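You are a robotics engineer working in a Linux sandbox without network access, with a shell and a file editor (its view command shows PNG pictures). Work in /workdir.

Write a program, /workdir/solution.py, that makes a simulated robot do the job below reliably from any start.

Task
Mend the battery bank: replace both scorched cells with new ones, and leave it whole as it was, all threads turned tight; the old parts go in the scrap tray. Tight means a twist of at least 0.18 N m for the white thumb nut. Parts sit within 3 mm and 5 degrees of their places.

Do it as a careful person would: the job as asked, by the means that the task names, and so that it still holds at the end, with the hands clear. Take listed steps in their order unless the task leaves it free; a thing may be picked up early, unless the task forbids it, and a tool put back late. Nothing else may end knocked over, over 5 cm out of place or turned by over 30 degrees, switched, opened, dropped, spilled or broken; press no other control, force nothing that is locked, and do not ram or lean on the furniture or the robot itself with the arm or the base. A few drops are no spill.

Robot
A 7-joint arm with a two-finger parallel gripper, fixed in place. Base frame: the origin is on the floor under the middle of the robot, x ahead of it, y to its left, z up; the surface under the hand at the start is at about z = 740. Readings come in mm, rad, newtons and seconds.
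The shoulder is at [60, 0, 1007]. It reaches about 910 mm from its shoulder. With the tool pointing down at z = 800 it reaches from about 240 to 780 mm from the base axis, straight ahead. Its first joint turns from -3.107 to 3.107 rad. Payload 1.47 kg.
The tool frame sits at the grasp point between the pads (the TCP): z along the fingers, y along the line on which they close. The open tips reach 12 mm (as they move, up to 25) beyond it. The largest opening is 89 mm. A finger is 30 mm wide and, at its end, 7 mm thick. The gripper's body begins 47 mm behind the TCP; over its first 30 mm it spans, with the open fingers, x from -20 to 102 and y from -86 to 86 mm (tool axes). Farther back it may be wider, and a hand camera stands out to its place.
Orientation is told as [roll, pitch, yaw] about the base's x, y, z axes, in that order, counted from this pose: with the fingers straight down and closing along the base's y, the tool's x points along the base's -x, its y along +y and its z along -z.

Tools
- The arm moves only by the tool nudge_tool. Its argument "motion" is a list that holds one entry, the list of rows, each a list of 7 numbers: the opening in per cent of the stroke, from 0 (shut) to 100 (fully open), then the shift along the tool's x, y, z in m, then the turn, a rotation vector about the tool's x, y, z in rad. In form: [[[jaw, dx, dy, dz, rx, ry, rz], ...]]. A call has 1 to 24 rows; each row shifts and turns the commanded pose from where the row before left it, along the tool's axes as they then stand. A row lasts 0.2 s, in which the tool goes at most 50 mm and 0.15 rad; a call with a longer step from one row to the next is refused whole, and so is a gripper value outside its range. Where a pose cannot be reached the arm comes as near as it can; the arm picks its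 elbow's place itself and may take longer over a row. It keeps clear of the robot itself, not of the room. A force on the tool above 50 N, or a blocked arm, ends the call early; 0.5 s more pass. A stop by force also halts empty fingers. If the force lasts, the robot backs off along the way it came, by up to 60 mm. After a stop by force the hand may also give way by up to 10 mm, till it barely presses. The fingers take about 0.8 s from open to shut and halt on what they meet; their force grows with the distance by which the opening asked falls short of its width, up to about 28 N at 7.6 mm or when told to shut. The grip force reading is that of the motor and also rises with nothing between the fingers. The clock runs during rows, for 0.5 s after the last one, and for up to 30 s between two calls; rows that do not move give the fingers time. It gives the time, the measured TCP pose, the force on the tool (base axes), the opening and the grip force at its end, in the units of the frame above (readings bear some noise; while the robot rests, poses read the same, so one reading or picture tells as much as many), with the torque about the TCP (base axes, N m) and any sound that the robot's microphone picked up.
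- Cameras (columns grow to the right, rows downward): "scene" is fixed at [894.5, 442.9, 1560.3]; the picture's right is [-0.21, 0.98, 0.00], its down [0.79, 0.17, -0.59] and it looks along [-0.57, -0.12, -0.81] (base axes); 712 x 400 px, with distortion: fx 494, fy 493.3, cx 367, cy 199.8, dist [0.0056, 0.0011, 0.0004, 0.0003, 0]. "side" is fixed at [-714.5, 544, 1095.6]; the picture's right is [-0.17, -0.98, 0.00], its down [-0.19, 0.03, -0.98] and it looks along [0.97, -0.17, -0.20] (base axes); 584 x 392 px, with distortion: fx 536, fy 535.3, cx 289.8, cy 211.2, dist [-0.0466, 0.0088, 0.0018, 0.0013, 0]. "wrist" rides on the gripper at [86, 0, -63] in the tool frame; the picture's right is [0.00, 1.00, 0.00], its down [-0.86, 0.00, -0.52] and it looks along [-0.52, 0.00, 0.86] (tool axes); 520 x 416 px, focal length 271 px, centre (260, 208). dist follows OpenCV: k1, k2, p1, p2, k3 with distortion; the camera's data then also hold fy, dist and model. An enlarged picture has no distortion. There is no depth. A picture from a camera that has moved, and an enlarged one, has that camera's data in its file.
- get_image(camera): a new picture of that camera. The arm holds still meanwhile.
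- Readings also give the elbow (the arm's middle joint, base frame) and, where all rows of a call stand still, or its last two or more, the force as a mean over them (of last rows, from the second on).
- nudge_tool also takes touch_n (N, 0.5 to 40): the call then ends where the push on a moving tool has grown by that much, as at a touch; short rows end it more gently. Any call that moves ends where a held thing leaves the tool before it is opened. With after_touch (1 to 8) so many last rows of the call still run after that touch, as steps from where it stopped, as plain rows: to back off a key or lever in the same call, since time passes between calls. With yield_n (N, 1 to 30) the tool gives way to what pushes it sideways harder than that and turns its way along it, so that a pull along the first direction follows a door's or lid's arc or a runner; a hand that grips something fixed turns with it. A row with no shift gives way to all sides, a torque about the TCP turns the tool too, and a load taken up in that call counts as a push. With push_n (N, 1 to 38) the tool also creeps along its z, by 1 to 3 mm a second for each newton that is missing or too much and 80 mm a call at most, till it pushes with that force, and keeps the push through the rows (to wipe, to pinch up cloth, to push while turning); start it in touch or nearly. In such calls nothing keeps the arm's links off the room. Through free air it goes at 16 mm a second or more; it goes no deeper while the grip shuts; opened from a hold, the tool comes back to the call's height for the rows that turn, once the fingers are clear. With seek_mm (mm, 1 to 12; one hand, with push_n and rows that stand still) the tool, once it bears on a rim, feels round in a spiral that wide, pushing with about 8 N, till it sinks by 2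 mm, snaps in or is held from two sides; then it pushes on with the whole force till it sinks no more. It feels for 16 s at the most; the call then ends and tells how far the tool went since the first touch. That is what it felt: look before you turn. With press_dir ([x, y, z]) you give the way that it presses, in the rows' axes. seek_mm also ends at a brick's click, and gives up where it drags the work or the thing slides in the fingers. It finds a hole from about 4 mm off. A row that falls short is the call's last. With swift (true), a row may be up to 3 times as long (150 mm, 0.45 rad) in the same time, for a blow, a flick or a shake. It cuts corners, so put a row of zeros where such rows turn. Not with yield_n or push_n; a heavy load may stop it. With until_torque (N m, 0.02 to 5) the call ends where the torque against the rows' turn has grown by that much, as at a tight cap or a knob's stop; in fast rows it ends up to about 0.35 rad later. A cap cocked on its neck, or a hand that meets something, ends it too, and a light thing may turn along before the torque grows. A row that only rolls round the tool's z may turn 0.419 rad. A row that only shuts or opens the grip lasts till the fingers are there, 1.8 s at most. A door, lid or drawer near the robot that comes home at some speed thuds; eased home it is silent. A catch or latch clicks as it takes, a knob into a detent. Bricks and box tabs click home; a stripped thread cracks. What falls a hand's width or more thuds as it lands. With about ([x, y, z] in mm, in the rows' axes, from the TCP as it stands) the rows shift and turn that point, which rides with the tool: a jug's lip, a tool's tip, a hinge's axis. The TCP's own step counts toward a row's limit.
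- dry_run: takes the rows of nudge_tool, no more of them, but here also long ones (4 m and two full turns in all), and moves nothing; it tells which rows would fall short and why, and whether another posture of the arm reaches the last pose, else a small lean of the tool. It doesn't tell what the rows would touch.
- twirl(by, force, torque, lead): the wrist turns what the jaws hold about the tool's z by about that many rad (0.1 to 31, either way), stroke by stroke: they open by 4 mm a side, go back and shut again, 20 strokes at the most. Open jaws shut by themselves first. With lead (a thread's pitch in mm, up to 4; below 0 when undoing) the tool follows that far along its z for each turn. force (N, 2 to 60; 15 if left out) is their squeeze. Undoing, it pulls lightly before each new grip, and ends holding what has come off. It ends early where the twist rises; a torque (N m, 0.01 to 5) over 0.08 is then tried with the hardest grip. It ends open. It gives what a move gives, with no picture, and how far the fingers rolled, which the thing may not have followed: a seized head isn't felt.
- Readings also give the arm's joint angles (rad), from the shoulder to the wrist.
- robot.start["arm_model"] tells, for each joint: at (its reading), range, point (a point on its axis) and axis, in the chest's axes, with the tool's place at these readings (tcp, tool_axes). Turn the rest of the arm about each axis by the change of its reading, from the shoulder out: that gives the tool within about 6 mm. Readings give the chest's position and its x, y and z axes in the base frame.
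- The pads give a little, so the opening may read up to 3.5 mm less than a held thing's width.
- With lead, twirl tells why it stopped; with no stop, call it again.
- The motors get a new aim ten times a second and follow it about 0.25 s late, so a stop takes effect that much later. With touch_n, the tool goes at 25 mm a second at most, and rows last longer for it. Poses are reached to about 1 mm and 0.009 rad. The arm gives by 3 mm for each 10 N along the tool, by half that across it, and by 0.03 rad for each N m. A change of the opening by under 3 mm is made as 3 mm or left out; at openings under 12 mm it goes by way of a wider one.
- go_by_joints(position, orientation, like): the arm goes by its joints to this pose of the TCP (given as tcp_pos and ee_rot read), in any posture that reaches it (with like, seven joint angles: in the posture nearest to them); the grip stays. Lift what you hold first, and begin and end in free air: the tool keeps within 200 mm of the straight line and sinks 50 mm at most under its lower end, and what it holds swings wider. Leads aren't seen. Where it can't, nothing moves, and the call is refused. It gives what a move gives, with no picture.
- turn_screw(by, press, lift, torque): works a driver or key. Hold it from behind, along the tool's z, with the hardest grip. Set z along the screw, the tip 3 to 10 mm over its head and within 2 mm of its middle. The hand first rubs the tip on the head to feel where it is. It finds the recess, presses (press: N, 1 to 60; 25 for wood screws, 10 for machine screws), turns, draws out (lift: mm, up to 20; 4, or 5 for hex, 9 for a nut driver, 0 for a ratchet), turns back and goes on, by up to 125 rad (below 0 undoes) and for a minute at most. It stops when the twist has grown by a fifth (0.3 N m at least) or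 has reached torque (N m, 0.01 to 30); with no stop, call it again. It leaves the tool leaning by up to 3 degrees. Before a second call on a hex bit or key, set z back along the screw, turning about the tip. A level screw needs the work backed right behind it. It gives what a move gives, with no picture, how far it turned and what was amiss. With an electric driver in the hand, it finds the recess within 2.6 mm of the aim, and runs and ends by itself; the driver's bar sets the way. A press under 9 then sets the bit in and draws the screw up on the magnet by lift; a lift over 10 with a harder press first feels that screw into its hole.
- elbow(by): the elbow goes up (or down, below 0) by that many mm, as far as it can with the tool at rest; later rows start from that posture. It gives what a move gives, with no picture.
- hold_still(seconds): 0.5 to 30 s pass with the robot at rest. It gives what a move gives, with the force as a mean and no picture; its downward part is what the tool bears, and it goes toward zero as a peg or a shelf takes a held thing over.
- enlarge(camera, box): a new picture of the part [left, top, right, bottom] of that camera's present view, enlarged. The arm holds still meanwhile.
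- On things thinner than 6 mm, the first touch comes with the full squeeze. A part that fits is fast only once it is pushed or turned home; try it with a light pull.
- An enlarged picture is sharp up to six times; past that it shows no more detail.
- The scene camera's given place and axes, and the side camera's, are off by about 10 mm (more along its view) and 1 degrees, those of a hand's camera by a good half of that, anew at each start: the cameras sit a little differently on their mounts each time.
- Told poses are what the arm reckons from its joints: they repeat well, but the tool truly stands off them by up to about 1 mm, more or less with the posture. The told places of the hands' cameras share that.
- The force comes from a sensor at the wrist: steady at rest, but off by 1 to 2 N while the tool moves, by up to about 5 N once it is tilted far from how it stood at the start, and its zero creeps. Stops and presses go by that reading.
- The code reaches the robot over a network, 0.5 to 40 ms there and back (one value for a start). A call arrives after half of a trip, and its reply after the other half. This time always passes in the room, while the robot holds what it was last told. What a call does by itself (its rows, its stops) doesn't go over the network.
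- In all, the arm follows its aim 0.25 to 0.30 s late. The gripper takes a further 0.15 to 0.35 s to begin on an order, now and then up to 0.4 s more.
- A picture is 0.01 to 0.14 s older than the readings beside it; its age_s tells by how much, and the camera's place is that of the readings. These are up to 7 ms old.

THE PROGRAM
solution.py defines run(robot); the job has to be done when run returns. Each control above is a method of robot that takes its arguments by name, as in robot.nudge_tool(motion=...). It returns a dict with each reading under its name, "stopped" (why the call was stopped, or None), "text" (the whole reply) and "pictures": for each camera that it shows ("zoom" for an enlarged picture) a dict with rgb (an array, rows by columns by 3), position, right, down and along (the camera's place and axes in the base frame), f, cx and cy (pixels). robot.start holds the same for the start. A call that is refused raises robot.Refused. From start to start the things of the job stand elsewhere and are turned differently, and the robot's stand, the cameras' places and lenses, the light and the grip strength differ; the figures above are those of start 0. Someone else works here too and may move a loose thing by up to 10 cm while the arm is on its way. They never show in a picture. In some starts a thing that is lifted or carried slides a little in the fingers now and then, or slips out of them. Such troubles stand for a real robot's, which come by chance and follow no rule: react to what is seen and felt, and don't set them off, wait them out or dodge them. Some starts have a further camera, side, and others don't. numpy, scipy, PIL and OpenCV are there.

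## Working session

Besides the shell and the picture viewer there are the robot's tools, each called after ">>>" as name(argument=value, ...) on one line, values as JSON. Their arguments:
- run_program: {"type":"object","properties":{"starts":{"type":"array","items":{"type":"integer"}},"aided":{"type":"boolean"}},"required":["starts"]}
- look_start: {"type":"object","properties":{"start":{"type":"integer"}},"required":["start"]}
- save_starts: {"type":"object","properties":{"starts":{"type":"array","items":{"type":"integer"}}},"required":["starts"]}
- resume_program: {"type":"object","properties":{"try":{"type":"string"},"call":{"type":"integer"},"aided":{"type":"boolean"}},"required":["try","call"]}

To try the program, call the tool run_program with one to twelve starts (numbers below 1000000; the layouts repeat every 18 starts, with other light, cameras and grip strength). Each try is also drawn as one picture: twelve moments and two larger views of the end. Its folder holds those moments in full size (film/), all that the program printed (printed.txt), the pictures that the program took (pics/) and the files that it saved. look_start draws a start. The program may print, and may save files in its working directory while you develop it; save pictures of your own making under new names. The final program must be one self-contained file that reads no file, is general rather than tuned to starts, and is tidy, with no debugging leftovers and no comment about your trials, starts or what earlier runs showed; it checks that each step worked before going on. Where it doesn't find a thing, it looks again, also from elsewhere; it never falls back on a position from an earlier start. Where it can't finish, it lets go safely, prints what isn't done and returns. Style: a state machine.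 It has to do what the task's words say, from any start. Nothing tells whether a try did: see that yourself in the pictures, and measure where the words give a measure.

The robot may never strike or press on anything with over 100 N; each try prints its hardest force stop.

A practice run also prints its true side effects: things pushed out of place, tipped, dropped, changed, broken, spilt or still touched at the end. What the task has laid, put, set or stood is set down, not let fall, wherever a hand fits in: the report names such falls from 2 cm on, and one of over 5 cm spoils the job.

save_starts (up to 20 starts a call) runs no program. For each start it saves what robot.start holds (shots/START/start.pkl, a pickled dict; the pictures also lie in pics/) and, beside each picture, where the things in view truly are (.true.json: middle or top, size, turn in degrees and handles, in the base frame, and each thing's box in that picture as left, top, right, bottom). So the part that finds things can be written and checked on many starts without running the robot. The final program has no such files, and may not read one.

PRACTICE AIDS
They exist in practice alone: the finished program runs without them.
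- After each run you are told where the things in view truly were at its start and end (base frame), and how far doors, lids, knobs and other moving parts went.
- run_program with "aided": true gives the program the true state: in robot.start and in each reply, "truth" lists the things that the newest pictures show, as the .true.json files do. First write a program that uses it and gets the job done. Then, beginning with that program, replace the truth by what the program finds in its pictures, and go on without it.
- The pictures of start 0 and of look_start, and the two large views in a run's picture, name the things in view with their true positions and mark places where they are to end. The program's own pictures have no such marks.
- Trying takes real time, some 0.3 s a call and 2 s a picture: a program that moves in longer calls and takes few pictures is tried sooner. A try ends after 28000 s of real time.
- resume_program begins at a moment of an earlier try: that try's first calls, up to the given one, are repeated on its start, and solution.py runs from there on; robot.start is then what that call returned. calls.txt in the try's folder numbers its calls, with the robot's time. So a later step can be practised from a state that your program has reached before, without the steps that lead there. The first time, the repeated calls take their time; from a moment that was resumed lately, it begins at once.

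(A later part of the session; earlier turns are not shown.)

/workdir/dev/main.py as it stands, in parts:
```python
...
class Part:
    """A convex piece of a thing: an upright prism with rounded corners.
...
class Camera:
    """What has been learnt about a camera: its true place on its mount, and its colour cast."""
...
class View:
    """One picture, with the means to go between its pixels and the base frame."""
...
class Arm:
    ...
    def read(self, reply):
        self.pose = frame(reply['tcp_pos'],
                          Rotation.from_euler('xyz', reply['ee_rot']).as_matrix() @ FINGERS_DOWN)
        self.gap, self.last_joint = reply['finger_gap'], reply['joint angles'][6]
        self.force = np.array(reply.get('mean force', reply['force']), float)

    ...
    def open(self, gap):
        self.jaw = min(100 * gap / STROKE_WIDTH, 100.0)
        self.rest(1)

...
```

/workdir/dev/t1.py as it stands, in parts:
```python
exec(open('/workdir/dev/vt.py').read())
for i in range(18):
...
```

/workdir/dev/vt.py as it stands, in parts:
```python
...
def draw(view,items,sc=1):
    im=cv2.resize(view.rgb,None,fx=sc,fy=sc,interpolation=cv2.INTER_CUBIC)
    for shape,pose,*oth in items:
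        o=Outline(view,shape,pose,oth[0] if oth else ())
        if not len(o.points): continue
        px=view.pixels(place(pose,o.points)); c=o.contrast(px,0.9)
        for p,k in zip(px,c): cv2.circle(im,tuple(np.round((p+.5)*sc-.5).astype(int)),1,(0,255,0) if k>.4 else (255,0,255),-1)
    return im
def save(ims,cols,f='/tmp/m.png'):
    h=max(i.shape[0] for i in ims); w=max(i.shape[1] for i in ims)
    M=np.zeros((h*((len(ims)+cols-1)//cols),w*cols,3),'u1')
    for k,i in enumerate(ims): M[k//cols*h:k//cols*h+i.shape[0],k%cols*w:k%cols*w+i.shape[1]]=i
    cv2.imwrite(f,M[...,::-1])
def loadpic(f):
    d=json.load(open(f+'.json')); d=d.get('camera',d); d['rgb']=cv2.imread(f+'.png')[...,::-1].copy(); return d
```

```bash
cd /workdir/runs; cat 013_start0/log.txt | cut -c1-170 | grep -v '^  #' ; echo; for s in 3 15 17; do grep -v '^  #' 013_start$s/log.txt | tail -n +24 | grep -v 'calibrate\|solve_mount' | cut -c1-150; echo; done
```

```text
locate #0 t0
calibrate #6 t8
 FIT#9 calibrate thumb nut q0.94 at[-69.6,1.8,102.1] tilt0.0 d[28.4,1.8,3.1] ERR[-3.3,2.5,3.6] ttilt 0
 FIT#10 calibrate thumb nut q1.00 at[128.6,0.1,104.6] tilt0.0 d[30.6,0.1,5.6] ERR[-1.6,4.6,6.1] ttilt 0
solve_mount #10 t10
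  mount [-0.443,-0.927,1.585,0.0,-0.0,-0.0] table 744.8 res 0.001699139415194395 cast [0.04,-0.0] light 86
 FIT#13 calibrate thumb nut q0.99 at[-94.7,-0.4,95.0] tilt0.0 d[3.3,-0.4,-4.0] ERR[0.8,3.1,1.3] ttilt 0
 FIT#14 calibrate thumb nut q0.93 at[105.1,-0.6,97.4] tilt0.0 d[7.1,-0.6,-1.6] ERR[4.1,4.3,3.7] ttilt 0
solve_mount #14 t14
  mount [2.753,2.893,2.367,-0.002,-0.001,-0.001] table 746.2 res 0.022235205834221006 cast [0.04,-0.0] light 86
 FIT#17 calibrate thumb nut q0.92 at[97.6,-0.3,97.4] tilt0.0 d[-0.4,-0.3,-1.6] ERR[-0.3,0.6,5.1] ttilt 0
solve_mount #17 t16
  mount [4.14,3.342,2.007,-0.0,-0.007,0.005] table 746.4 res 0.04965834619244447 cast [0.04,-0.0] light 86
 FIT#20 calibrate thumb nut q0.89 at[97.9,-1.0,97.9] tilt0.0 d[-0.1,-1.0,-1.1] ERR[0.5,-0.9,5.8] ttilt 0
solve_mount #20 t20
  mount [4.49,3.255,1.991,-0.0,-0.008,0.006] table 746.4 res 0.03039653668170672 cast [0.04,-0.0] light 86
 FIT#23 calibrate thumb nut q0.97 at[-97.9,-0.8,97.7] tilt0.0 d[0.1,-0.8,-1.3] ERR[1.4,-0.6,5.6] ttilt 0
solve_mount #23 t23
  mount [4.421,3.128,2.144,-0.0,-0.008,0.006] table 746.2 res 0.049877391842670704 cast [0.04,-0.0] light 86
 FIT#26 calibrate thumb nut q0.95 at[-97.5,-0.2,97.7] tilt0.0 d[0.5,-0.2,-1.3] ERR[1.8,0.1,5.4] ttilt 0
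 FIT#27 calibrate thumb nut q1.00 at[100.0,-0.1,97.8] tilt0.0 d[2.0,-0.1,-1.2] ERR[2.7,-0.2,5.5] ttilt 0
solve_mount #27 t26
  mount [4.697,2.919,2.884,0.001,-0.008,0.006] table 745.3 res 0.08941196304797927 cast [0.04,-0.0] light 86
 FIT#30 calibrate thumb nut q1.00 at[-97.3,0.4,98.2] tilt0.0 d[0.7,0.4,-0.8] ERR[2.2,0.6,5.0] ttilt 0
solve_mount #30 t28
  mount [4.605,2.644,3.139,0.001,-0.008,0.007] table 745.0 res 0.09239045974990745 cast [0.04,-0.0] light 86
solve_mount #35 t35
  mount [4.573,0.026,7.465,0.001,-0.008,0.007] table 739.9 res 0.08177950704686054 cast [0.04,-0.0] light 86
look_round #35 t35
survey #36 t37
 FIT#43 find_carrier battery bank q0.56 at[-0.9,-0.1,0.0] tilt0.0 d[-0.9,-0.1,0.0] ERR[0.4,-0.7,-0.1] ttilt 0 dyaw -0.0
 FIT#43 find_carrier scrap tray q0.68 at[-219.5,0.5,0.0] tilt0.0 d[1.5,0.3,0.0] 
 FIT#43 find_carrier scrap tray q0.35 at[-228.5,-10.3,0.0] tilt0.0 d[-7.5,-10.4,0.0] 
 FIT#43 find new cell q0.44 at[150.5,51.0,-0.4] tilt0.0 d[9.7,1.0,-0.4] ERR[0.3,0.0,-0.0] ttilt 0
 FIT#43 find new cell q0.53 at[314.9,-33.6,0.1] tilt0.0 d[6.7,-0.2,0.1] ERR[0.6,0.3,0.5] ttilt 0
 FIT#43 find new cell q0.44 at[150.5,51.0,-0.4] tilt0.0 d[9.7,1.0,-0.4] ERR[0.3,0.0,-0.0] ttilt 0
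 FIT#46 find_carrier battery bank q0.58 at[0.2,0.0,0.0] tilt0.0 d[0.2,0.0,0.0] ERR[0.6,-0.7,-0.1] ttilt 0 dyaw -0.0
 FIT#46 find_carrier scrap tray q0.65 at[-218.9,-0.4,0.0] tilt0.0 d[0.8,-0.7,0.0] ERR[1.6,-0.3,-0.1] ttilt 0
 FIT#46 find new cell q0.59 at[314.8,-33.7,-0.5] tilt0.0 d[0.0,-0.1,-0.6] ERR[0.7,0.1,-0.1] ttilt 0
 FIT#46 find new cell q0.45 at[150.5,51.1,-0.6] tilt0.0 d[9.8,1.1,-0.6] ERR[0.4,0.1,-0.2] ttilt 0
 FIT#46 find new cell q0.45 at[150.5,51.1,-0.6] tilt0.0 d[6.6,-2.2,-0.6] ERR[0.5,0.1,-0.2] ttilt 0
 FIT#49 find_carrier battery bank q0.60 at[0.1,0.3,0.0] tilt0.0 d[0.1,0.3,0.0] ERR[0.7,-0.4,-0.1] ttilt 0 dyaw -0.1
 FIT#49 find_carrier scrap tray q0.63 at[-218.9,-0.0,0.0] tilt0.0 d[0.1,1.1,0.0] ERR[1.7,0.8,-0.1] ttilt 0
 FIT#49 find new cell q0.63 at[315.0,-33.5,-1.1] tilt0.0 d[0.3,-0.2,-0.6] ERR[1.0,-0.0,-0.7] ttilt 0
 FIT#49 find new cell q0.46 at[150.4,51.1,-0.6] tilt0.0 d[9.9,1.2,-0.6] ERR[0.6,0.2,-0.2] ttilt 0
 FIT#49 find new cell q0.46 at[150.4,51.1,-0.6] tilt0.0 d[6.7,-2.2,-0.6] ERR[0.6,0.2,-0.2] ttilt 0
 FIT#49 find new cell q0.46 at[150.4,51.1,-0.6] tilt0.0 d[4.0,4.5,-0.6] ERR[0.6,0.2,-0.2] ttilt 0
 FIT#53 refine battery bank q0.78 at[0.2,-0.2,-0.3] tilt0.0 d[0.2,-0.2,-0.3] ERR[0.9,-0.6,-0.4] ttilt 0 dyaw -0.0
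 FIT#54 refine thumb nut q1.00 at[-98.1,0.3,98.9] tilt0.0 d[-0.1,0.3,-0.1] ERR[1.1,0.5,0.3] ttilt 0
 FIT#58 refine battery bank q0.85 at[-0.2,0.0,-0.3] tilt0.0 d[-0.2,0.0,-0.3] ERR[0.7,-0.6,-0.4] ttilt 0 dyaw -0.1
 FIT#59 refine thumb nut q0.99 at[98.3,0.1,99.0] tilt0.0 d[0.3,0.1,-0.0] ERR[0.7,0.2,0.4] ttilt 0
 FIT#63 refine battery bank q0.84 at[0.1,0.3,-0.2] tilt0.0 d[0.1,0.3,-0.2] ERR[0.8,-0.3,-0.3] ttilt 0 dyaw -0.1
 FIT#64 refine lid q0.89 at[0.1,-0.1,90.7] tilt0.0 d[0.1,-0.1,-0.3] ERR[0.9,-0.3,-0.4] ttilt 0 dyaw -0.1
 FIT#68 refine new cell q0.71 at[315.1,-33.7,-1.1] tilt0.0 d[0.2,0.3,0.0] ERR[1.2,0.2,-0.7] ttilt 0
 FIT#72 refine new cell q0.71 at[150.8,51.7,-0.6] tilt0.0 d[0.5,0.8,0.0] ERR[1.1,1.0,-0.2] ttilt 0
PRINT The battery bank is mended.
real 53.357277631759644 sim 77.4

  mount [3.531,-6.314,-2.894,-0.007,-0.003,0.005] table 738.8 res 0.08248983755384387 cast [0.0,0.01] light 109
  mount [3.525,-5.384,-4.43,-0.007,-0.003,0.005] table 740.6 res 0.08147795070185282 cast [0.0,0.01] light 109
look_round #35 t42
survey #36 t44
 FIT#42 find_carrier battery bank q0.48 at[-1.9,-0.3,0.0] tilt0.0 d[-1.9,-0.3,0.0] ERR[-2.0,-1.0,0.6] ttilt 0 dyaw 0.2
 FIT#42 find_carrier scrap tray q0.61 at[-217.8,1.0,0.0] tilt0.0 d[2.0,0.5,0.0] 
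 FIT#42 find_carrier scrap tray q0.35 at[-227.3,-10.2,0.0] tilt0.0 d[-7.4,-10.6,0.0] 
 FIT#42 find new cell q0.51 at[163.7,123.9,-0.7] tilt0.0 d[9.8,4.2,-0.7] ERR[-0.8,-0.4,0.4] ttilt 0
 FIT#42 find new cell q0.41 at[63.3,-101.7,-0.3] tilt0.0 d[0.8,-2.2,-0.3] ERR[-0.3,-0.4,0.8] ttilt 0
 FIT#42 find new cell q0.31 at[66.3,307.8,9.2] tilt90.0 d[-2.0,0.9,0.2] ERR[-130.4,187.9,-22.2] ttilt 0
 FIT#42 find new cell q0.30 at[-467.1,128.9,9.0] tilt90.0 d[0.3,7.3,0.0] ERR[-436.6,125.7,-48.4] ttilt 0
 FIT#42 find new cell q0.35 at[20.2,309.3,8.9] tilt90.0 d[7.5,0.6,-0.1] ERR[-176.6,188.3,-22.5] ttilt 0
 FIT#42 find new cell q0.41 at[63.3,-101.7,-0.3] tilt0.0 d[0.8,-2.2,-0.3] ERR[-0.3,-0.4,0.8] ttilt 0
 FIT#42 find new cell q0.31 at[66.3,307.8,9.2] tilt90.0 d[-2.0,0.9,0.2] ERR[-130.4,187.9,-22.2] ttilt 0
 FIT#42 find new cell q0.30 at[-467.1,128.9,9.0] tilt90.0 d[0.3,7.3,0.0] ERR[-436.6,125.7,-48.4] ttilt 0
 FIT#42 find new cell q0.35 at[20.2,309.3,8.9] tilt90.0 d[7.5,0.6,-0.1] ERR[-176.6,188.3,-22.5] ttilt 0
 FIT#45 find_carrier battery bank q0.49 at[0.8,0.1,0.0] tilt0.0 d[0.8,0.1,0.0] ERR[-1.2,-0.8,0.6] ttilt 0 dyaw 0.1
 FIT#45 find_carrier scrap tray q0.60 at[-218.1,-0.5,0.0] tilt0.0 d[0.5,-1.0,0.0] ERR[0.7,-1.8,0.6] ttilt 0
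 FIT#45 find new cell q0.51 at[163.3,124.5,-1.1] tilt0.0 d[0.6,0.4,-0.5] ERR[-0.2,-0.1,-0.0] ttilt 0
 FIT#45 find new cell q0.55 at[163.1,124.3,-0.8] tilt0.0 d[10.2,4.5,-0.8] ERR[-0.4,-0.2,0.3] ttilt 0
 FIT#45 find new cell q0.42 at[63.1,-101.7,-0.4] tilt0.0 d[1.2,-2.3,-0.4] ERR[0.1,-0.4,0.7] ttilt 0
 FIT#45 find new cell q0.30 at[-468.1,128.1,9.0] tilt90.0 d[0.3,7.3,0.0] ERR[-436.8,125.0,-48.4] ttilt 0
 FIT#45 find new cell q0.42 at[63.1,-101.7,-0.4] tilt0.0 d[1.2,-7.8,-0.4] ERR[0.0,-0.4,0.7] ttilt 0
 FIT#48 find_carrier battery bank q0.48 at[-0.1,0.1,0.0] tilt0.0 d[-0.1,0.1,0.0] ERR[-1.3,-0.7,0.6] ttilt 0 dyaw 0.1
 FIT#48 find_carrier scrap tray q0.61 at[-218.0,-0.8,0.0] tilt0.0 d[0.0,-0.0,0.0] ERR[0.7,-1.9,0.6] ttilt 0
 FIT#48 find new cell q0.52 at[163.4,124.3,-1.7] tilt0.0 d[0.1,-0.1,-0.6] ERR[-0.1,-0.2,-0.6] ttilt 0
 FIT#48 find new cell q0.56 at[163.0,124.1,-1.1] tilt0.0 d[10.0,4.3,-1.1] ERR[-0.5,-0.3,0.0] ttilt 0
 FIT#48 find new cell q0.39 at[63.1,-102.0,-0.6] tilt0.0 d[1.1,-2.5,-0.6] ERR[-0.0,-0.7,0.5] ttilt 0
 FIT#48 find new cell q0.30 at[-468.1,127.7,9.0] tilt90.0 d[0.3,7.3,0.0] ERR[-436.9,124.8,-48.4] ttilt 0
 FIT#48 find new cell q0.39 at[63.1,-102.0,-0.6] tilt0.0 d[1.2,-8.0,-0.6] ERR[-0.0,-0.6,0.5] ttilt 0
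 FIT#51 find_carrier battery bank q0.51 at[-0.0,-0.0,0.0] tilt0.0 d[-0.0,-0.0,0.0] 
 FIT#51 find_carrier scrap tray q0.65 at[-218.1,-0.5,0.0] tilt0.0 d[-0.2,0.3,0.0] ERR[0.5,-1.5,0.6] ttilt 0
 FIT#51 find new cell q0.52 at[163.4,124.5,-2.0] tilt0.0 d[0.1,0.1,-0.3] ERR[-0.0,-0.1,-0.9] ttilt 0
 FIT#51 find new cell q0.55 at[162.9,124.2,-1.0] tilt0.0 d[10.0,4.3,-1.0] ERR[-0.6,-0.3,0.1] ttilt 0
 FIT#51 find new cell q0.40 at[63.2,-101.8,-0.3] tilt0.0 d[1.2,-2.3,-0.3] ERR[0.1,-0.5,0.8] ttilt 0
 FIT#51 find new cell q0.40 at[63.2,-101.7,-0.2] tilt0.0 d[1.3,-7.8,-0.2] ERR[0.1,-0.4,0.9] ttilt 0
 FIT#51 find new cell q0.40 at[63.2,-101.8,-0.3] tilt0.0 d[11.6,-0.9,-0.3] ERR[0.0,-0.5,0.8] ttilt 0
 FIT#54 find_carrier battery bank q0.50 at[0.1,-0.2,0.0] tilt0.0 d[0.1,-0.2,0.0] ERR[-1.2,-1.0,0.6] ttilt 0 dyaw 0.1
 FIT#54 find_carrier scrap tray q0.65 at[-218.2,-0.0,0.0] tilt0.0 d[-0.0,0.1,0.0] 
 FIT#54 find new cell q0.48 at[163.3,124.3,-1.8] tilt0.0 d[-0.1,-0.2,0.1] ERR[-0.2,-0.3,-0.7] ttilt 0
 FIT#54 find new cell q0.53 at[163.0,124.2,-1.1] tilt0.0 d[10.1,4.2,-1.1] ERR[-0.5,-0.4,0.0] ttilt 0
 FIT#54 find new cell q0.40 at[63.1,-101.7,-0.3] tilt0.0 d[1.2,-2.3,-0.3] ERR[0.1,-0.5,0.8] ttilt 0
 FIT#54 find new cell q0.40 at[63.1,-101.6,-0.2] tilt0.0 d[1.3,-7.8,-0.2] ERR[0.1,-0.4,0.9] ttilt 0
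 FIT#54 find new cell q0.40 at[63.0,-101.7,-0.3] tilt0.0 d[11.6,-0.9,-0.3] ERR[0.0,-0.5,0.8] ttilt 0
 FIT#57 find_carrier battery bank q0.50 at[0.0,0.2,0.0] tilt0.0 d[0.0,0.2,0.0] ERR[-1.2,-0.8,0.6] ttilt 0 dyaw 0.1
 FIT#57 find_carrier scrap tray q0.65 at[-218.2,-0.3,0.0] tilt0.0 d[-0.0,0.0,0.0] 
 FIT#57 find new cell q0.48 at[163.0,124.3,-1.4] tilt0.0 d[-0.3,0.0,0.5] ERR[-0.5,-0.2,-0.3] ttilt 0
 FIT#57 find new cell q0.52 at[162.7,124.1,-0.8] tilt0.0 d[9.8,4.2,-0.8] ERR[-0.7,-0.5,0.3] ttilt 0
 FIT#57 find new cell q0.37 at[63.0,-101.8,-0.1] tilt0.0 d[1.0,-2.3,-0.1] ERR[-0.1,-0.5,1.0] ttilt 0
 FIT#57 find new cell q0.37 at[63.0,-101.8,-0.1] tilt0.0 d[1.1,-7.8,-0.1] ERR[-0.1,-0.5,1.0] ttilt 0
 FIT#57 find new cell q0.37 at[62.9,-101.8,-0.1] tilt0.0 d[11.5,-1.0,-0.1] ERR[-0.1,-0.5,1.0] ttilt 0
 FIT#57 find new cell q0.37 at[63.0,-101.8,-0.1] tilt0.0 d[-8.6,0.9,-0.1] ERR[-0.0,-0.5,1.0] ttilt 0
PRINT look_round: not found: new cell
PRINT The job is not finished: scorched cells not in the tray (2), new cells not in the bank (2), nuts not tightened (2).
real 62.966355323791504 sim 81.6

  mount [-0.307,-4.262,-2.413,-0.006,-0.003,0.002] table 740.1 res 0.1447634228128436 cast [-0.06,-0.07] light 98
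  mount [-0.308,-4.37,-2.234,-0.006,-0.003,0.002] table 739.9 res 0.14413817008988872 cast [-0.06,-0.07] light 98
look_round #40 t44
survey #41 t45
 FIT#47 find_carrier battery bank q0.47 at[-0.1,0.5,0.0] tilt0.0 d[-0.1,0.5,0.0] ERR[-1.5,0.8,-0.1] ttilt 0 dyaw -0.1
 FIT#47 find_carrier scrap tray q0.65 at[-218.7,-0.1,0.0] tilt0.0 d[1.9,0.4,0.0] 
 FIT#47 find_carrier scrap tray q0.36 at[-227.5,-11.1,0.0] tilt0.0 d[-6.9,-10.7,0.0] 
 FIT#47 find new cell q0.49 at[160.4,123.4,0.3] tilt0.0 d[9.3,3.0,0.3] ERR[0.1,0.1,0.7] ttilt 0
 FIT#47 find new cell q0.52 at[-22.6,-145.6,0.1] tilt0.0 d[7.0,-6.1,0.1] ERR[-0.4,0.9,0.5] ttilt 0
 FIT#47 find new cell q0.32 at[-464.9,126.9,9.0] tilt90.0 d[0.1,7.3,0.0] ERR[-433.7,125.9,-49.1] ttilt 0
 FIT#47 find new cell q0.31 at[-469.0,70.1,9.0] tilt90.0 d[-0.2,-7.7,-0.0] ERR[-437.7,73.7,-49.1] ttilt 0
 FIT#47 find new cell q0.49 at[160.4,123.4,0.3] tilt0.0 d[9.3,3.0,0.3] ERR[0.1,0.1,0.7] ttilt 0
 FIT#47 find new cell q0.32 at[-464.9,126.9,9.0] tilt90.0 d[0.1,7.3,0.0] ERR[-433.7,125.9,-49.1] ttilt 0
 FIT#47 find new cell q0.31 at[-469.0,70.1,9.0] tilt90.0 d[-0.2,-7.7,-0.0] ERR[-437.7,73.7,-49.1] ttilt 0
 FIT#51 refine battery bank q0.72 at[0.1,-0.1,-0.4] tilt0.0 d[0.1,-0.1,-0.4] ERR[-1.4,0.6,-0.5] ttilt 0 dyaw 0.0
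 FIT#52 refine thumb nut q1.00 at[-97.5,-0.4,99.0] tilt0.0 d[0.5,-0.4,-0.0] ERR[-0.6,-0.5,0.4] ttilt 0
 FIT#56 refine battery bank q0.84 at[-0.2,-0.1,-0.2] tilt0.0 d[-0.2,-0.1,-0.2] ERR[-1.6,0.6,-0.3] ttilt 0 dyaw -0.1
 FIT#57 refine thumb nut q1.00 at[98.8,-0.1,99.0] tilt0.0 d[0.8,-0.1,-0.0] ERR[-0.3,0.3,0.4] ttilt 0
 FIT#61 refine battery bank q0.77 at[-0.6,-0.2,-0.2] tilt0.0 d[-0.6,-0.2,-0.2] ERR[-2.1,0.3,-0.3] ttilt 0 dyaw 0.0
 FIT#62 refine lid q0.84 at[-0.1,-0.3,90.7] tilt0.0 d[-0.1,-0.3,-0.3] ERR[-2.3,0.1,-0.4] ttilt 0 dyaw 0.2
 FIT#66 refine new cell q0.77 at[-22.5,-145.7,0.0] tilt0.0 d[-0.1,-0.7,-0.1] ERR[-0.5,0.2,0.4] ttilt 0
 FIT#71 refine new cell q0.71 at[160.3,123.0,0.3] tilt0.0 d[-1.1,-0.4,-0.0] ERR[-1.0,-0.3,0.7] ttilt 0
PRINT The battery bank is mended.
real 50.179951906204224 sim 75.9

  mount [-1.292,0.737,-1.865,-0.006,-0.001,-0.005] table 741.4 res 0.1297531716784306 cast [0.02,-0.07] light 111
  mount [-1.299,-0.177,-0.343,-0.006,-0.001,-0.005] table 739.6 res 0.13125427013073931 cast [0.02,-0.07] light 111
look_round #35 t40
survey #36 t41
 FIT#42 find_carrier battery bank q0.54 at[-0.9,0.3,0.0] tilt0.0 d[-0.9,0.3,0.0] ERR[-0.8,-0.1,-0.4] ttilt 0 dyaw 0.0
 FIT#42 find_carrier scrap tray q0.68 at[-218.7,0.2,0.0] tilt0.0 d[2.3,0.3,0.0] 
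 FIT#42 find_carrier scrap tray q0.35 at[-228.1,11.2,0.0] tilt0.0 d[-7.1,11.3,0.0] 
 FIT#42 find new cell q0.46 at[-43.2,174.8,-0.1] tilt0.0 d[5.8,7.5,-0.1] ERR[-0.2,-0.3,-0.0] ttilt 0
 FIT#42 find new cell q0.47 at[-43.1,174.8,-0.1] tilt0.0 d[-7.7,6.1,-0.1] ERR[-0.1,-0.3,-0.0] ttilt 0
 FIT#45 find_carrier battery bank q0.57 at[0.5,-0.0,0.0] tilt0.0 d[0.5,-0.0,0.0] ERR[-0.3,-0.1,-0.4] ttilt 0 dyaw 0.1
 FIT#45 find_carrier scrap tray q0.65 at[-218.6,-0.2,0.0] tilt0.0 d[0.6,-0.6,0.0] ERR[1.0,-0.6,-0.4] ttilt 0
 FIT#45 find new cell q0.43 at[-43.6,175.1,-0.3] tilt0.0 d[-0.0,0.2,-0.2] ERR[-0.1,-0.1,-0.2] ttilt 0
 FIT#45 find new cell q0.43 at[-43.6,175.0,-0.2] tilt0.0 d[5.8,7.6,-0.2] ERR[-0.1,-0.2,-0.1] ttilt 0
 FIT#45 find new cell q0.43 at[-43.5,175.0,-0.2] tilt0.0 d[-7.7,6.3,-0.2] ERR[-0.0,-0.2,-0.1] ttilt 0
 FIT#45 find new cell q0.43 at[-43.6,175.0,-0.2] tilt0.0 d[5.8,7.6,-0.2] ERR[-0.1,-0.2,-0.1] ttilt 0
 FIT#45 find new cell q0.43 at[-43.5,175.0,-0.2] tilt0.0 d[-7.7,6.3,-0.2] ERR[-0.0,-0.2,-0.1] ttilt 0
 FIT#48 find_carrier battery bank q0.59 at[-0.2,0.1,0.0] tilt0.0 d[-0.2,0.1,0.0] ERR[-0.5,-0.0,-0.4] ttilt 0 dyaw 0.0
 FIT#48 find_carrier scrap tray q0.67 at[-218.6,-0.4,0.0] tilt0.0 d[-0.1,0.1,0.0] ERR[1.0,-0.5,-0.4] ttilt 0
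 FIT#48 find new cell q0.42 at[-43.4,175.0,-0.3] tilt0.0 d[0.1,0.3,-0.2] ERR[0.0,-0.1,-0.2] ttilt 0
 FIT#48 find new cell q0.42 at[-43.4,174.9,-0.2] tilt0.0 d[6.0,7.7,-0.2] ERR[0.0,-0.1,-0.1] ttilt 0
 FIT#48 find new cell q0.42 at[-43.3,174.9,-0.2] tilt0.0 d[-7.5,6.3,-0.2] ERR[0.1,-0.1,-0.1] ttilt 0
 FIT#48 find new cell q0.42 at[-43.4,174.9,-0.2] tilt0.0 d[-1.0,9.4,-0.2] ERR[0.1,-0.1,-0.1] ttilt 0
 FIT#48 find new cell q0.52 at[246.4,-67.2,-0.1] tilt0.0 d[9.8,0.6,-0.1] ERR[-0.1,-0.2,0.0] ttilt 0
 FIT#48 find new cell q0.42 at[-43.4,174.9,-0.2] tilt0.0 d[6.0,7.7,-0.2] ERR[0.0,-0.1,-0.1] ttilt 0
 FIT#48 find new cell q0.42 at[-43.3,174.9,-0.2] tilt0.0 d[-7.5,6.3,-0.2] ERR[0.1,-0.1,-0.1] ttilt 0
 FIT#48 find new cell q0.42 at[-43.4,174.9,-0.2] tilt0.0 d[-1.0,9.4,-0.2] ERR[0.1,-0.1,-0.1] ttilt 0
 FIT#51 find_carrier battery bank q0.60 at[-0.0,-0.3,0.0] tilt0.0 d[-0.0,-0.3,0.0] 
 FIT#51 find_carrier scrap tray q0.71 at[-218.9,0.3,0.0] tilt0.0 d[-0.3,-0.1,0.0] ERR[0.7,-0.6,-0.4] ttilt 0
 FIT#51 find new cell q0.52 at[246.3,-67.4,-0.2] tilt0.0 d[0.1,-0.0,-0.1] ERR[0.0,-0.2,-0.1] ttilt 0
 FIT#51 find new cell q0.46 at[-43.3,175.4,-0.7] tilt0.0 d[5.8,7.7,-0.7] ERR[-0.2,-0.0,-0.6] ttilt 0
 FIT#51 find new cell q0.46 at[-43.2,175.4,-0.7] tilt0.0 d[-7.7,6.5,-0.7] ERR[-0.1,-0.0,-0.6] ttilt 0
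 FIT#51 find new cell q0.46 at[-43.2,175.4,-0.7] tilt0.0 d[-1.2,9.5,-0.7] ERR[-0.2,-0.0,-0.6] ttilt 0
 FIT#51 find new cell q0.46 at[-43.3,175.4,-0.7] tilt0.0 d[7.6,7.6,-0.7] ERR[-0.3,-0.0,-0.6] ttilt 0
 FIT#55 refine battery bank q0.78 at[0.6,-0.1,-0.5] tilt0.0 d[0.6,-0.1,-0.5] ERR[0.1,-0.5,-0.9] ttilt 0 dyaw 0.1
 FIT#56 refine thumb nut q1.00 at[-98.0,0.4,98.9] tilt0.0 d[0.0,0.4,-0.1] ERR[0.2,-0.2,0.0] ttilt 0
 FIT#60 refine battery bank q0.87 at[-0.2,-0.1,-0.3] tilt0.0 d[-0.2,-0.1,-0.3] ERR[-0.0,-0.6,-0.7] ttilt 0 dyaw 0.0
 FIT#61 refine thumb nut q1.00 at[98.5,0.2,99.0] tilt0.0 d[0.5,0.2,-0.0] ERR[0.4,-0.4,0.1] ttilt 0
 FIT#65 refine battery bank q0.81 at[-0.7,0.1,-0.4] tilt0.0 d[-0.7,0.1,-0.4] ERR[-0.7,-0.5,-0.8] ttilt 0 dyaw 0.1
 FIT#66 refine lid q0.81 at[-0.1,-0.1,90.7] tilt0.0 d[-0.1,-0.1,-0.3] ERR[-0.8,-0.6,-0.7] ttilt 0 dyaw 0.2
 FIT#70 refine new cell q0.68 at[246.7,-67.3,-0.3] tilt0.0 d[0.1,-0.3,-0.0] ERR[0.1,-0.5,-0.2] ttilt 0
 FIT#75 refine new cell q0.61 at[-43.1,175.8,-0.6] tilt0.0 d[0.1,0.3,0.1] ERR[0.0,0.2,-0.5] ttilt 0
PRINT The battery bank is mended.
real 68.99054074287415 sim 92.5
```

```bash
cd /workdir/dev && cat > rp.py <<'E'
exec(open('/workdir/dev/vt.py').read())
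import os,sys
def mk(sh):
    out=[]
    for d in sh:
        p=Part.__new__(Part); p.__dict__.update(d); out.append(p)
    return out
def load(run):
    F=pickle.load(open(f'/workdir/runs/{run}/fits.pkl','rb'))
    for f in F:
        f['run']=run; f['shape']=mk(f['shape']); f['others']=[(mk(s),p) for s,p in f['others']]
    return F
def views(f):
    cam=Camera(); cam.__dict__.update(f['cam']); out=[]
    for n,told,focal,centre,fing in f['views']:
        g=[x for x in glob.glob(f"/workdir/runs/{f['run']}/pics/{n+f.get('off',0):03d}_*.png") if 'zoom' in x or 'wrist' in x][0]
        out.append(View(loadpic(g[:-4]),cam,[(mk(s),p) for s,p in fing]))
    return out
def show(fs,cols=4,sc=1,raw=False):
    ims=[]
    for f in fs:
        v=views(f)[-1]; im=draw(v,[] if raw else [(f['shape'],f['pose'],f['others'])],sc)
        cv2.putText(im,f"{f['run'][4:]} #{f['n']} {f['name']} q{f['q']:.2f}",(3,14),0,.5,(255,255,0)); ims.append(im)
    save(ims,cols)
if __name__=='__main__' and len(sys.argv)>1:
    fs=[]
    for a in sys.argv[1:]:
        run,ns=a.split(':'); F=load(run)
        for n in ns.split(','): fs.append(max((f for f in F if f['n']==int(n)),key=lambda f:f['q']))
    show(fs,min(len(fs),3),raw=bool(os.environ.get('RAW')))
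E
ls ../runs/013_start0/pics | head -30 | tr '\n' ' '; python3 rp.py 013_start0:43,53,58,54,68 013_start17:75
```

```text
000_scene.json 000_scene.png 000_side.json 000_side.png 000_wrist.json 000_wrist.png 002_wrist.json 002_wrist.png 005_wrist.json 005_wrist.png 007_wrist.json 007_wrist.png 010_zoom.json 010_zoom.png 011_zoom.json 011_zoom.png 015_zoom.json 015_zoom.png 016_zoom.json 016_zoom.png 020_zoom.json 020_zoom.png 023_zoom.json 023_zoom.png 027_zoom.json 027_zoom.png 030_zoom.json 030_zoom.png 031_zoom.json 031_zoom.png Traceback (most recent call last):
  File "/workdir/dev/rp.py", line 30, in <module>
    show(fs,min(len(fs),3),raw=bool(os.environ.get('RAW')))
    ~~~~^^^^^^^^^^^^^^^^^^^^^^^^^^^^^^^^^^^^^^^^^^^^^^^^^^^
  File "/workdir/dev/rp.py", line 22, in show
    v=views(f)[-1]; im=draw(v,[] if raw else [(f['shape'],f['pose'],f['others'])],sc)
      ~~~~~^^^
  File "/workdir/dev/rp.py", line 16, in views
    g=[x for x in glob.glob(f"/workdir/runs/{f['run']}/pics/{n+f.get('off',0):03d}_*.png") if 'zoom' in x or 'wrist' in x][0]
      ~~~~~~~~~~~~~~~~~~~~~~~~~~~~~~~~~~~~~~~~~~~~~~~~~~~~~~~~~~~~~~~~~~~~~~~~~~~~~~~~~~~~~~~~~~~~~~~~~~~~~~~~~~~~~~~~~~~~^^^
IndexError: list index out of range
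```

View /tmp/m.png

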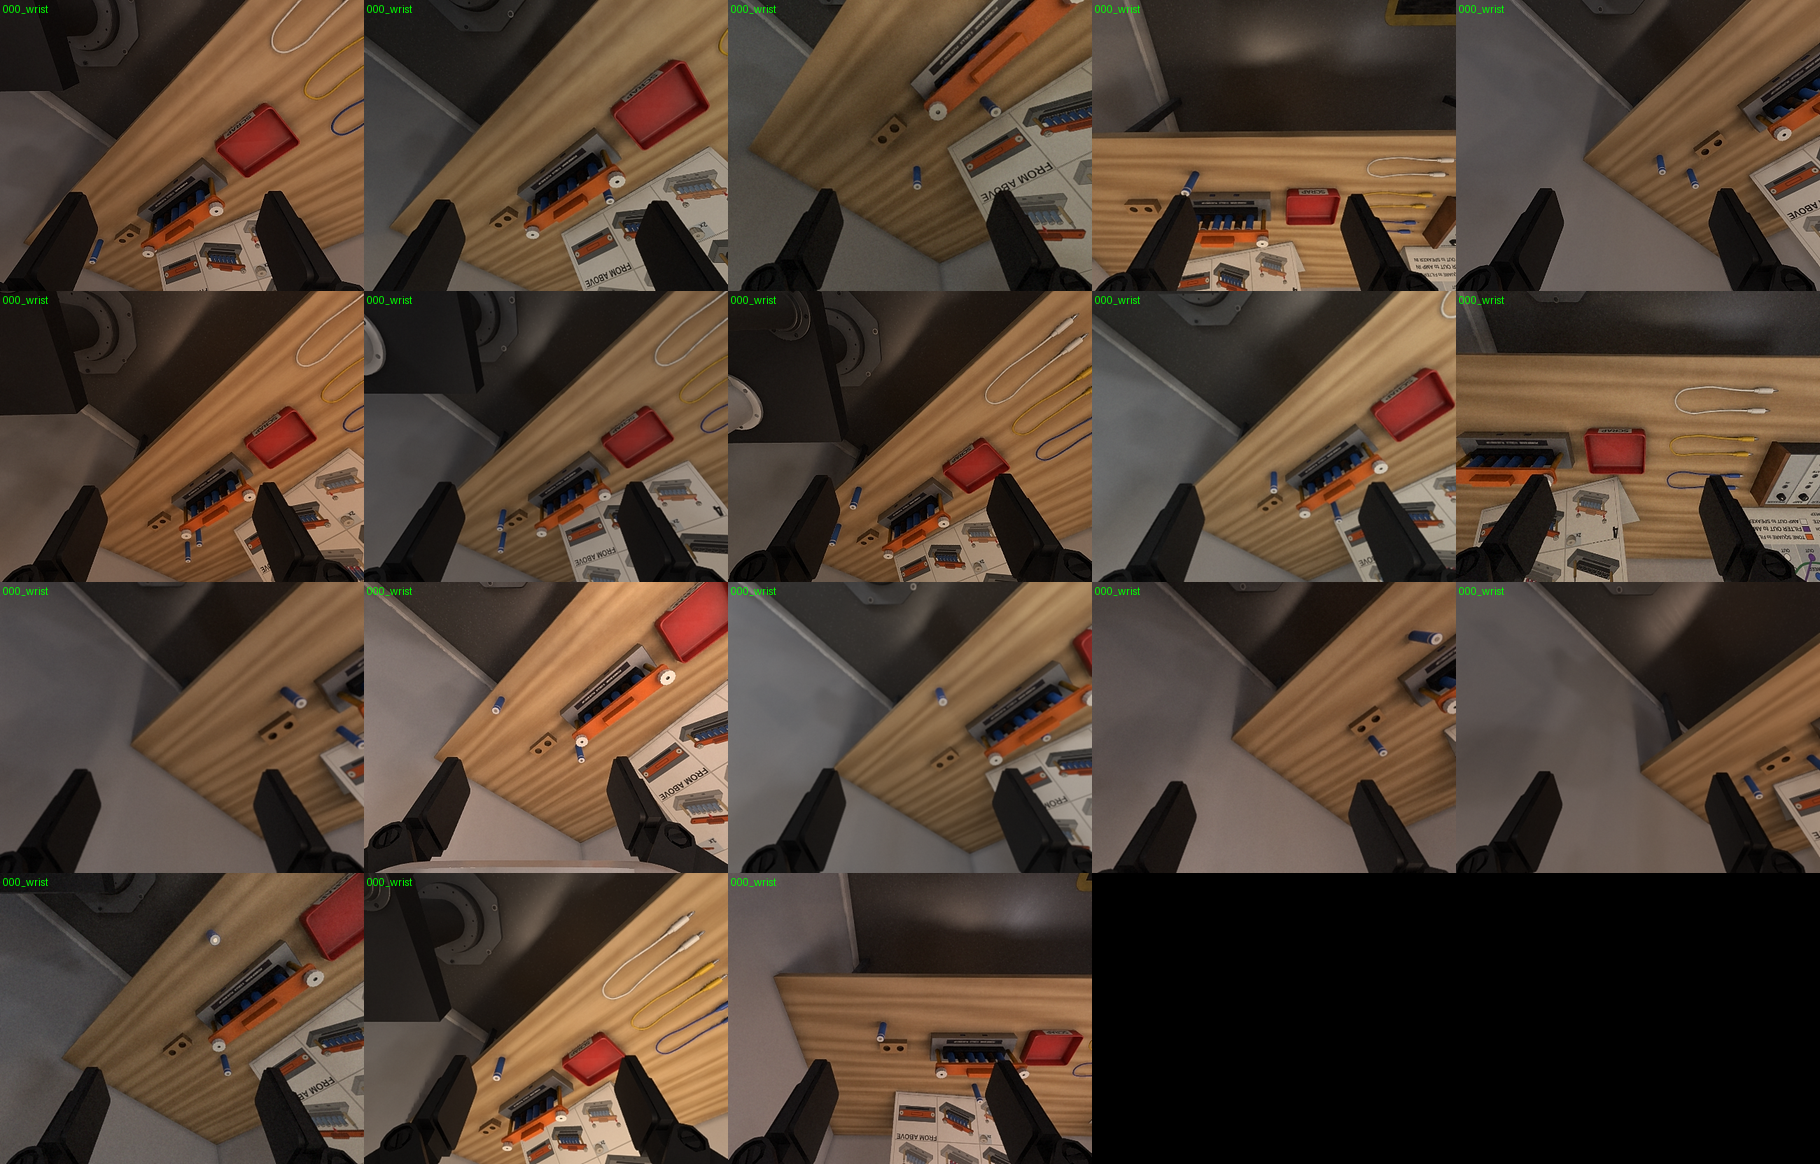

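```bash
cd /workdir/dev && python3 - <<'E'
s=open('rp.py').read()
s=s.replace('''        g=[x for x in glob.glob(f"/workdir/runs/{f['run']}/pics/{n+f.get('off',0):03d}_*.png") if 'zoom' in x or 'wrist' in x][0]
        out.append(View(loadpic(g[:-4]),cam,''','''        g=min(index(f['run']),key=lambda e:np.abs(e[1]-told[:3,3]).sum()+abs(e[2]-focal)+np.abs(e[3]-.5-centre).sum()+1e-4*abs(e[4]-n*1.2))[0]
        out.append(View(loadpic(g),cam,''')
s=s.replace("def views(f):",'''import functools
@functools.cache
def index(run):
    out=[]
    for x in glob.glob(f'/workdir/runs/{run}/pics/*.json'):
        if x.endswith(('zoom.json','wrist.json')):
            d=json.load(open(x)); out.append((x[:-5],np.array(d['position']),d['f'],np.array([d['cx'],d['cy']]),int(os.path.basename(x).split('_')[0])))
    return out
def views(f):''')
open('rp.py','w').write(s)
E
rm /tmp/m.png; head -12 ../runs/013_start0/calls.txt | cut -c1-120; python3 rp.py 013_start0:43,53,58,54,68 013_start17:75
```

```text
1 4.5 s nudge_tool
2 4.5 s get_image
3 5.3 s nudge_tool
4 5.3 s get_image
5 7.5 s nudge_tool
6 7.5 s get_image
7 9.5 s nudge_tool
8 10.3 s nudge_tool
9 10.3 s enlarge
10 10.3 s enlarge
11 13.3 s nudge_tool
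12 14.1 s nudge_tool
```

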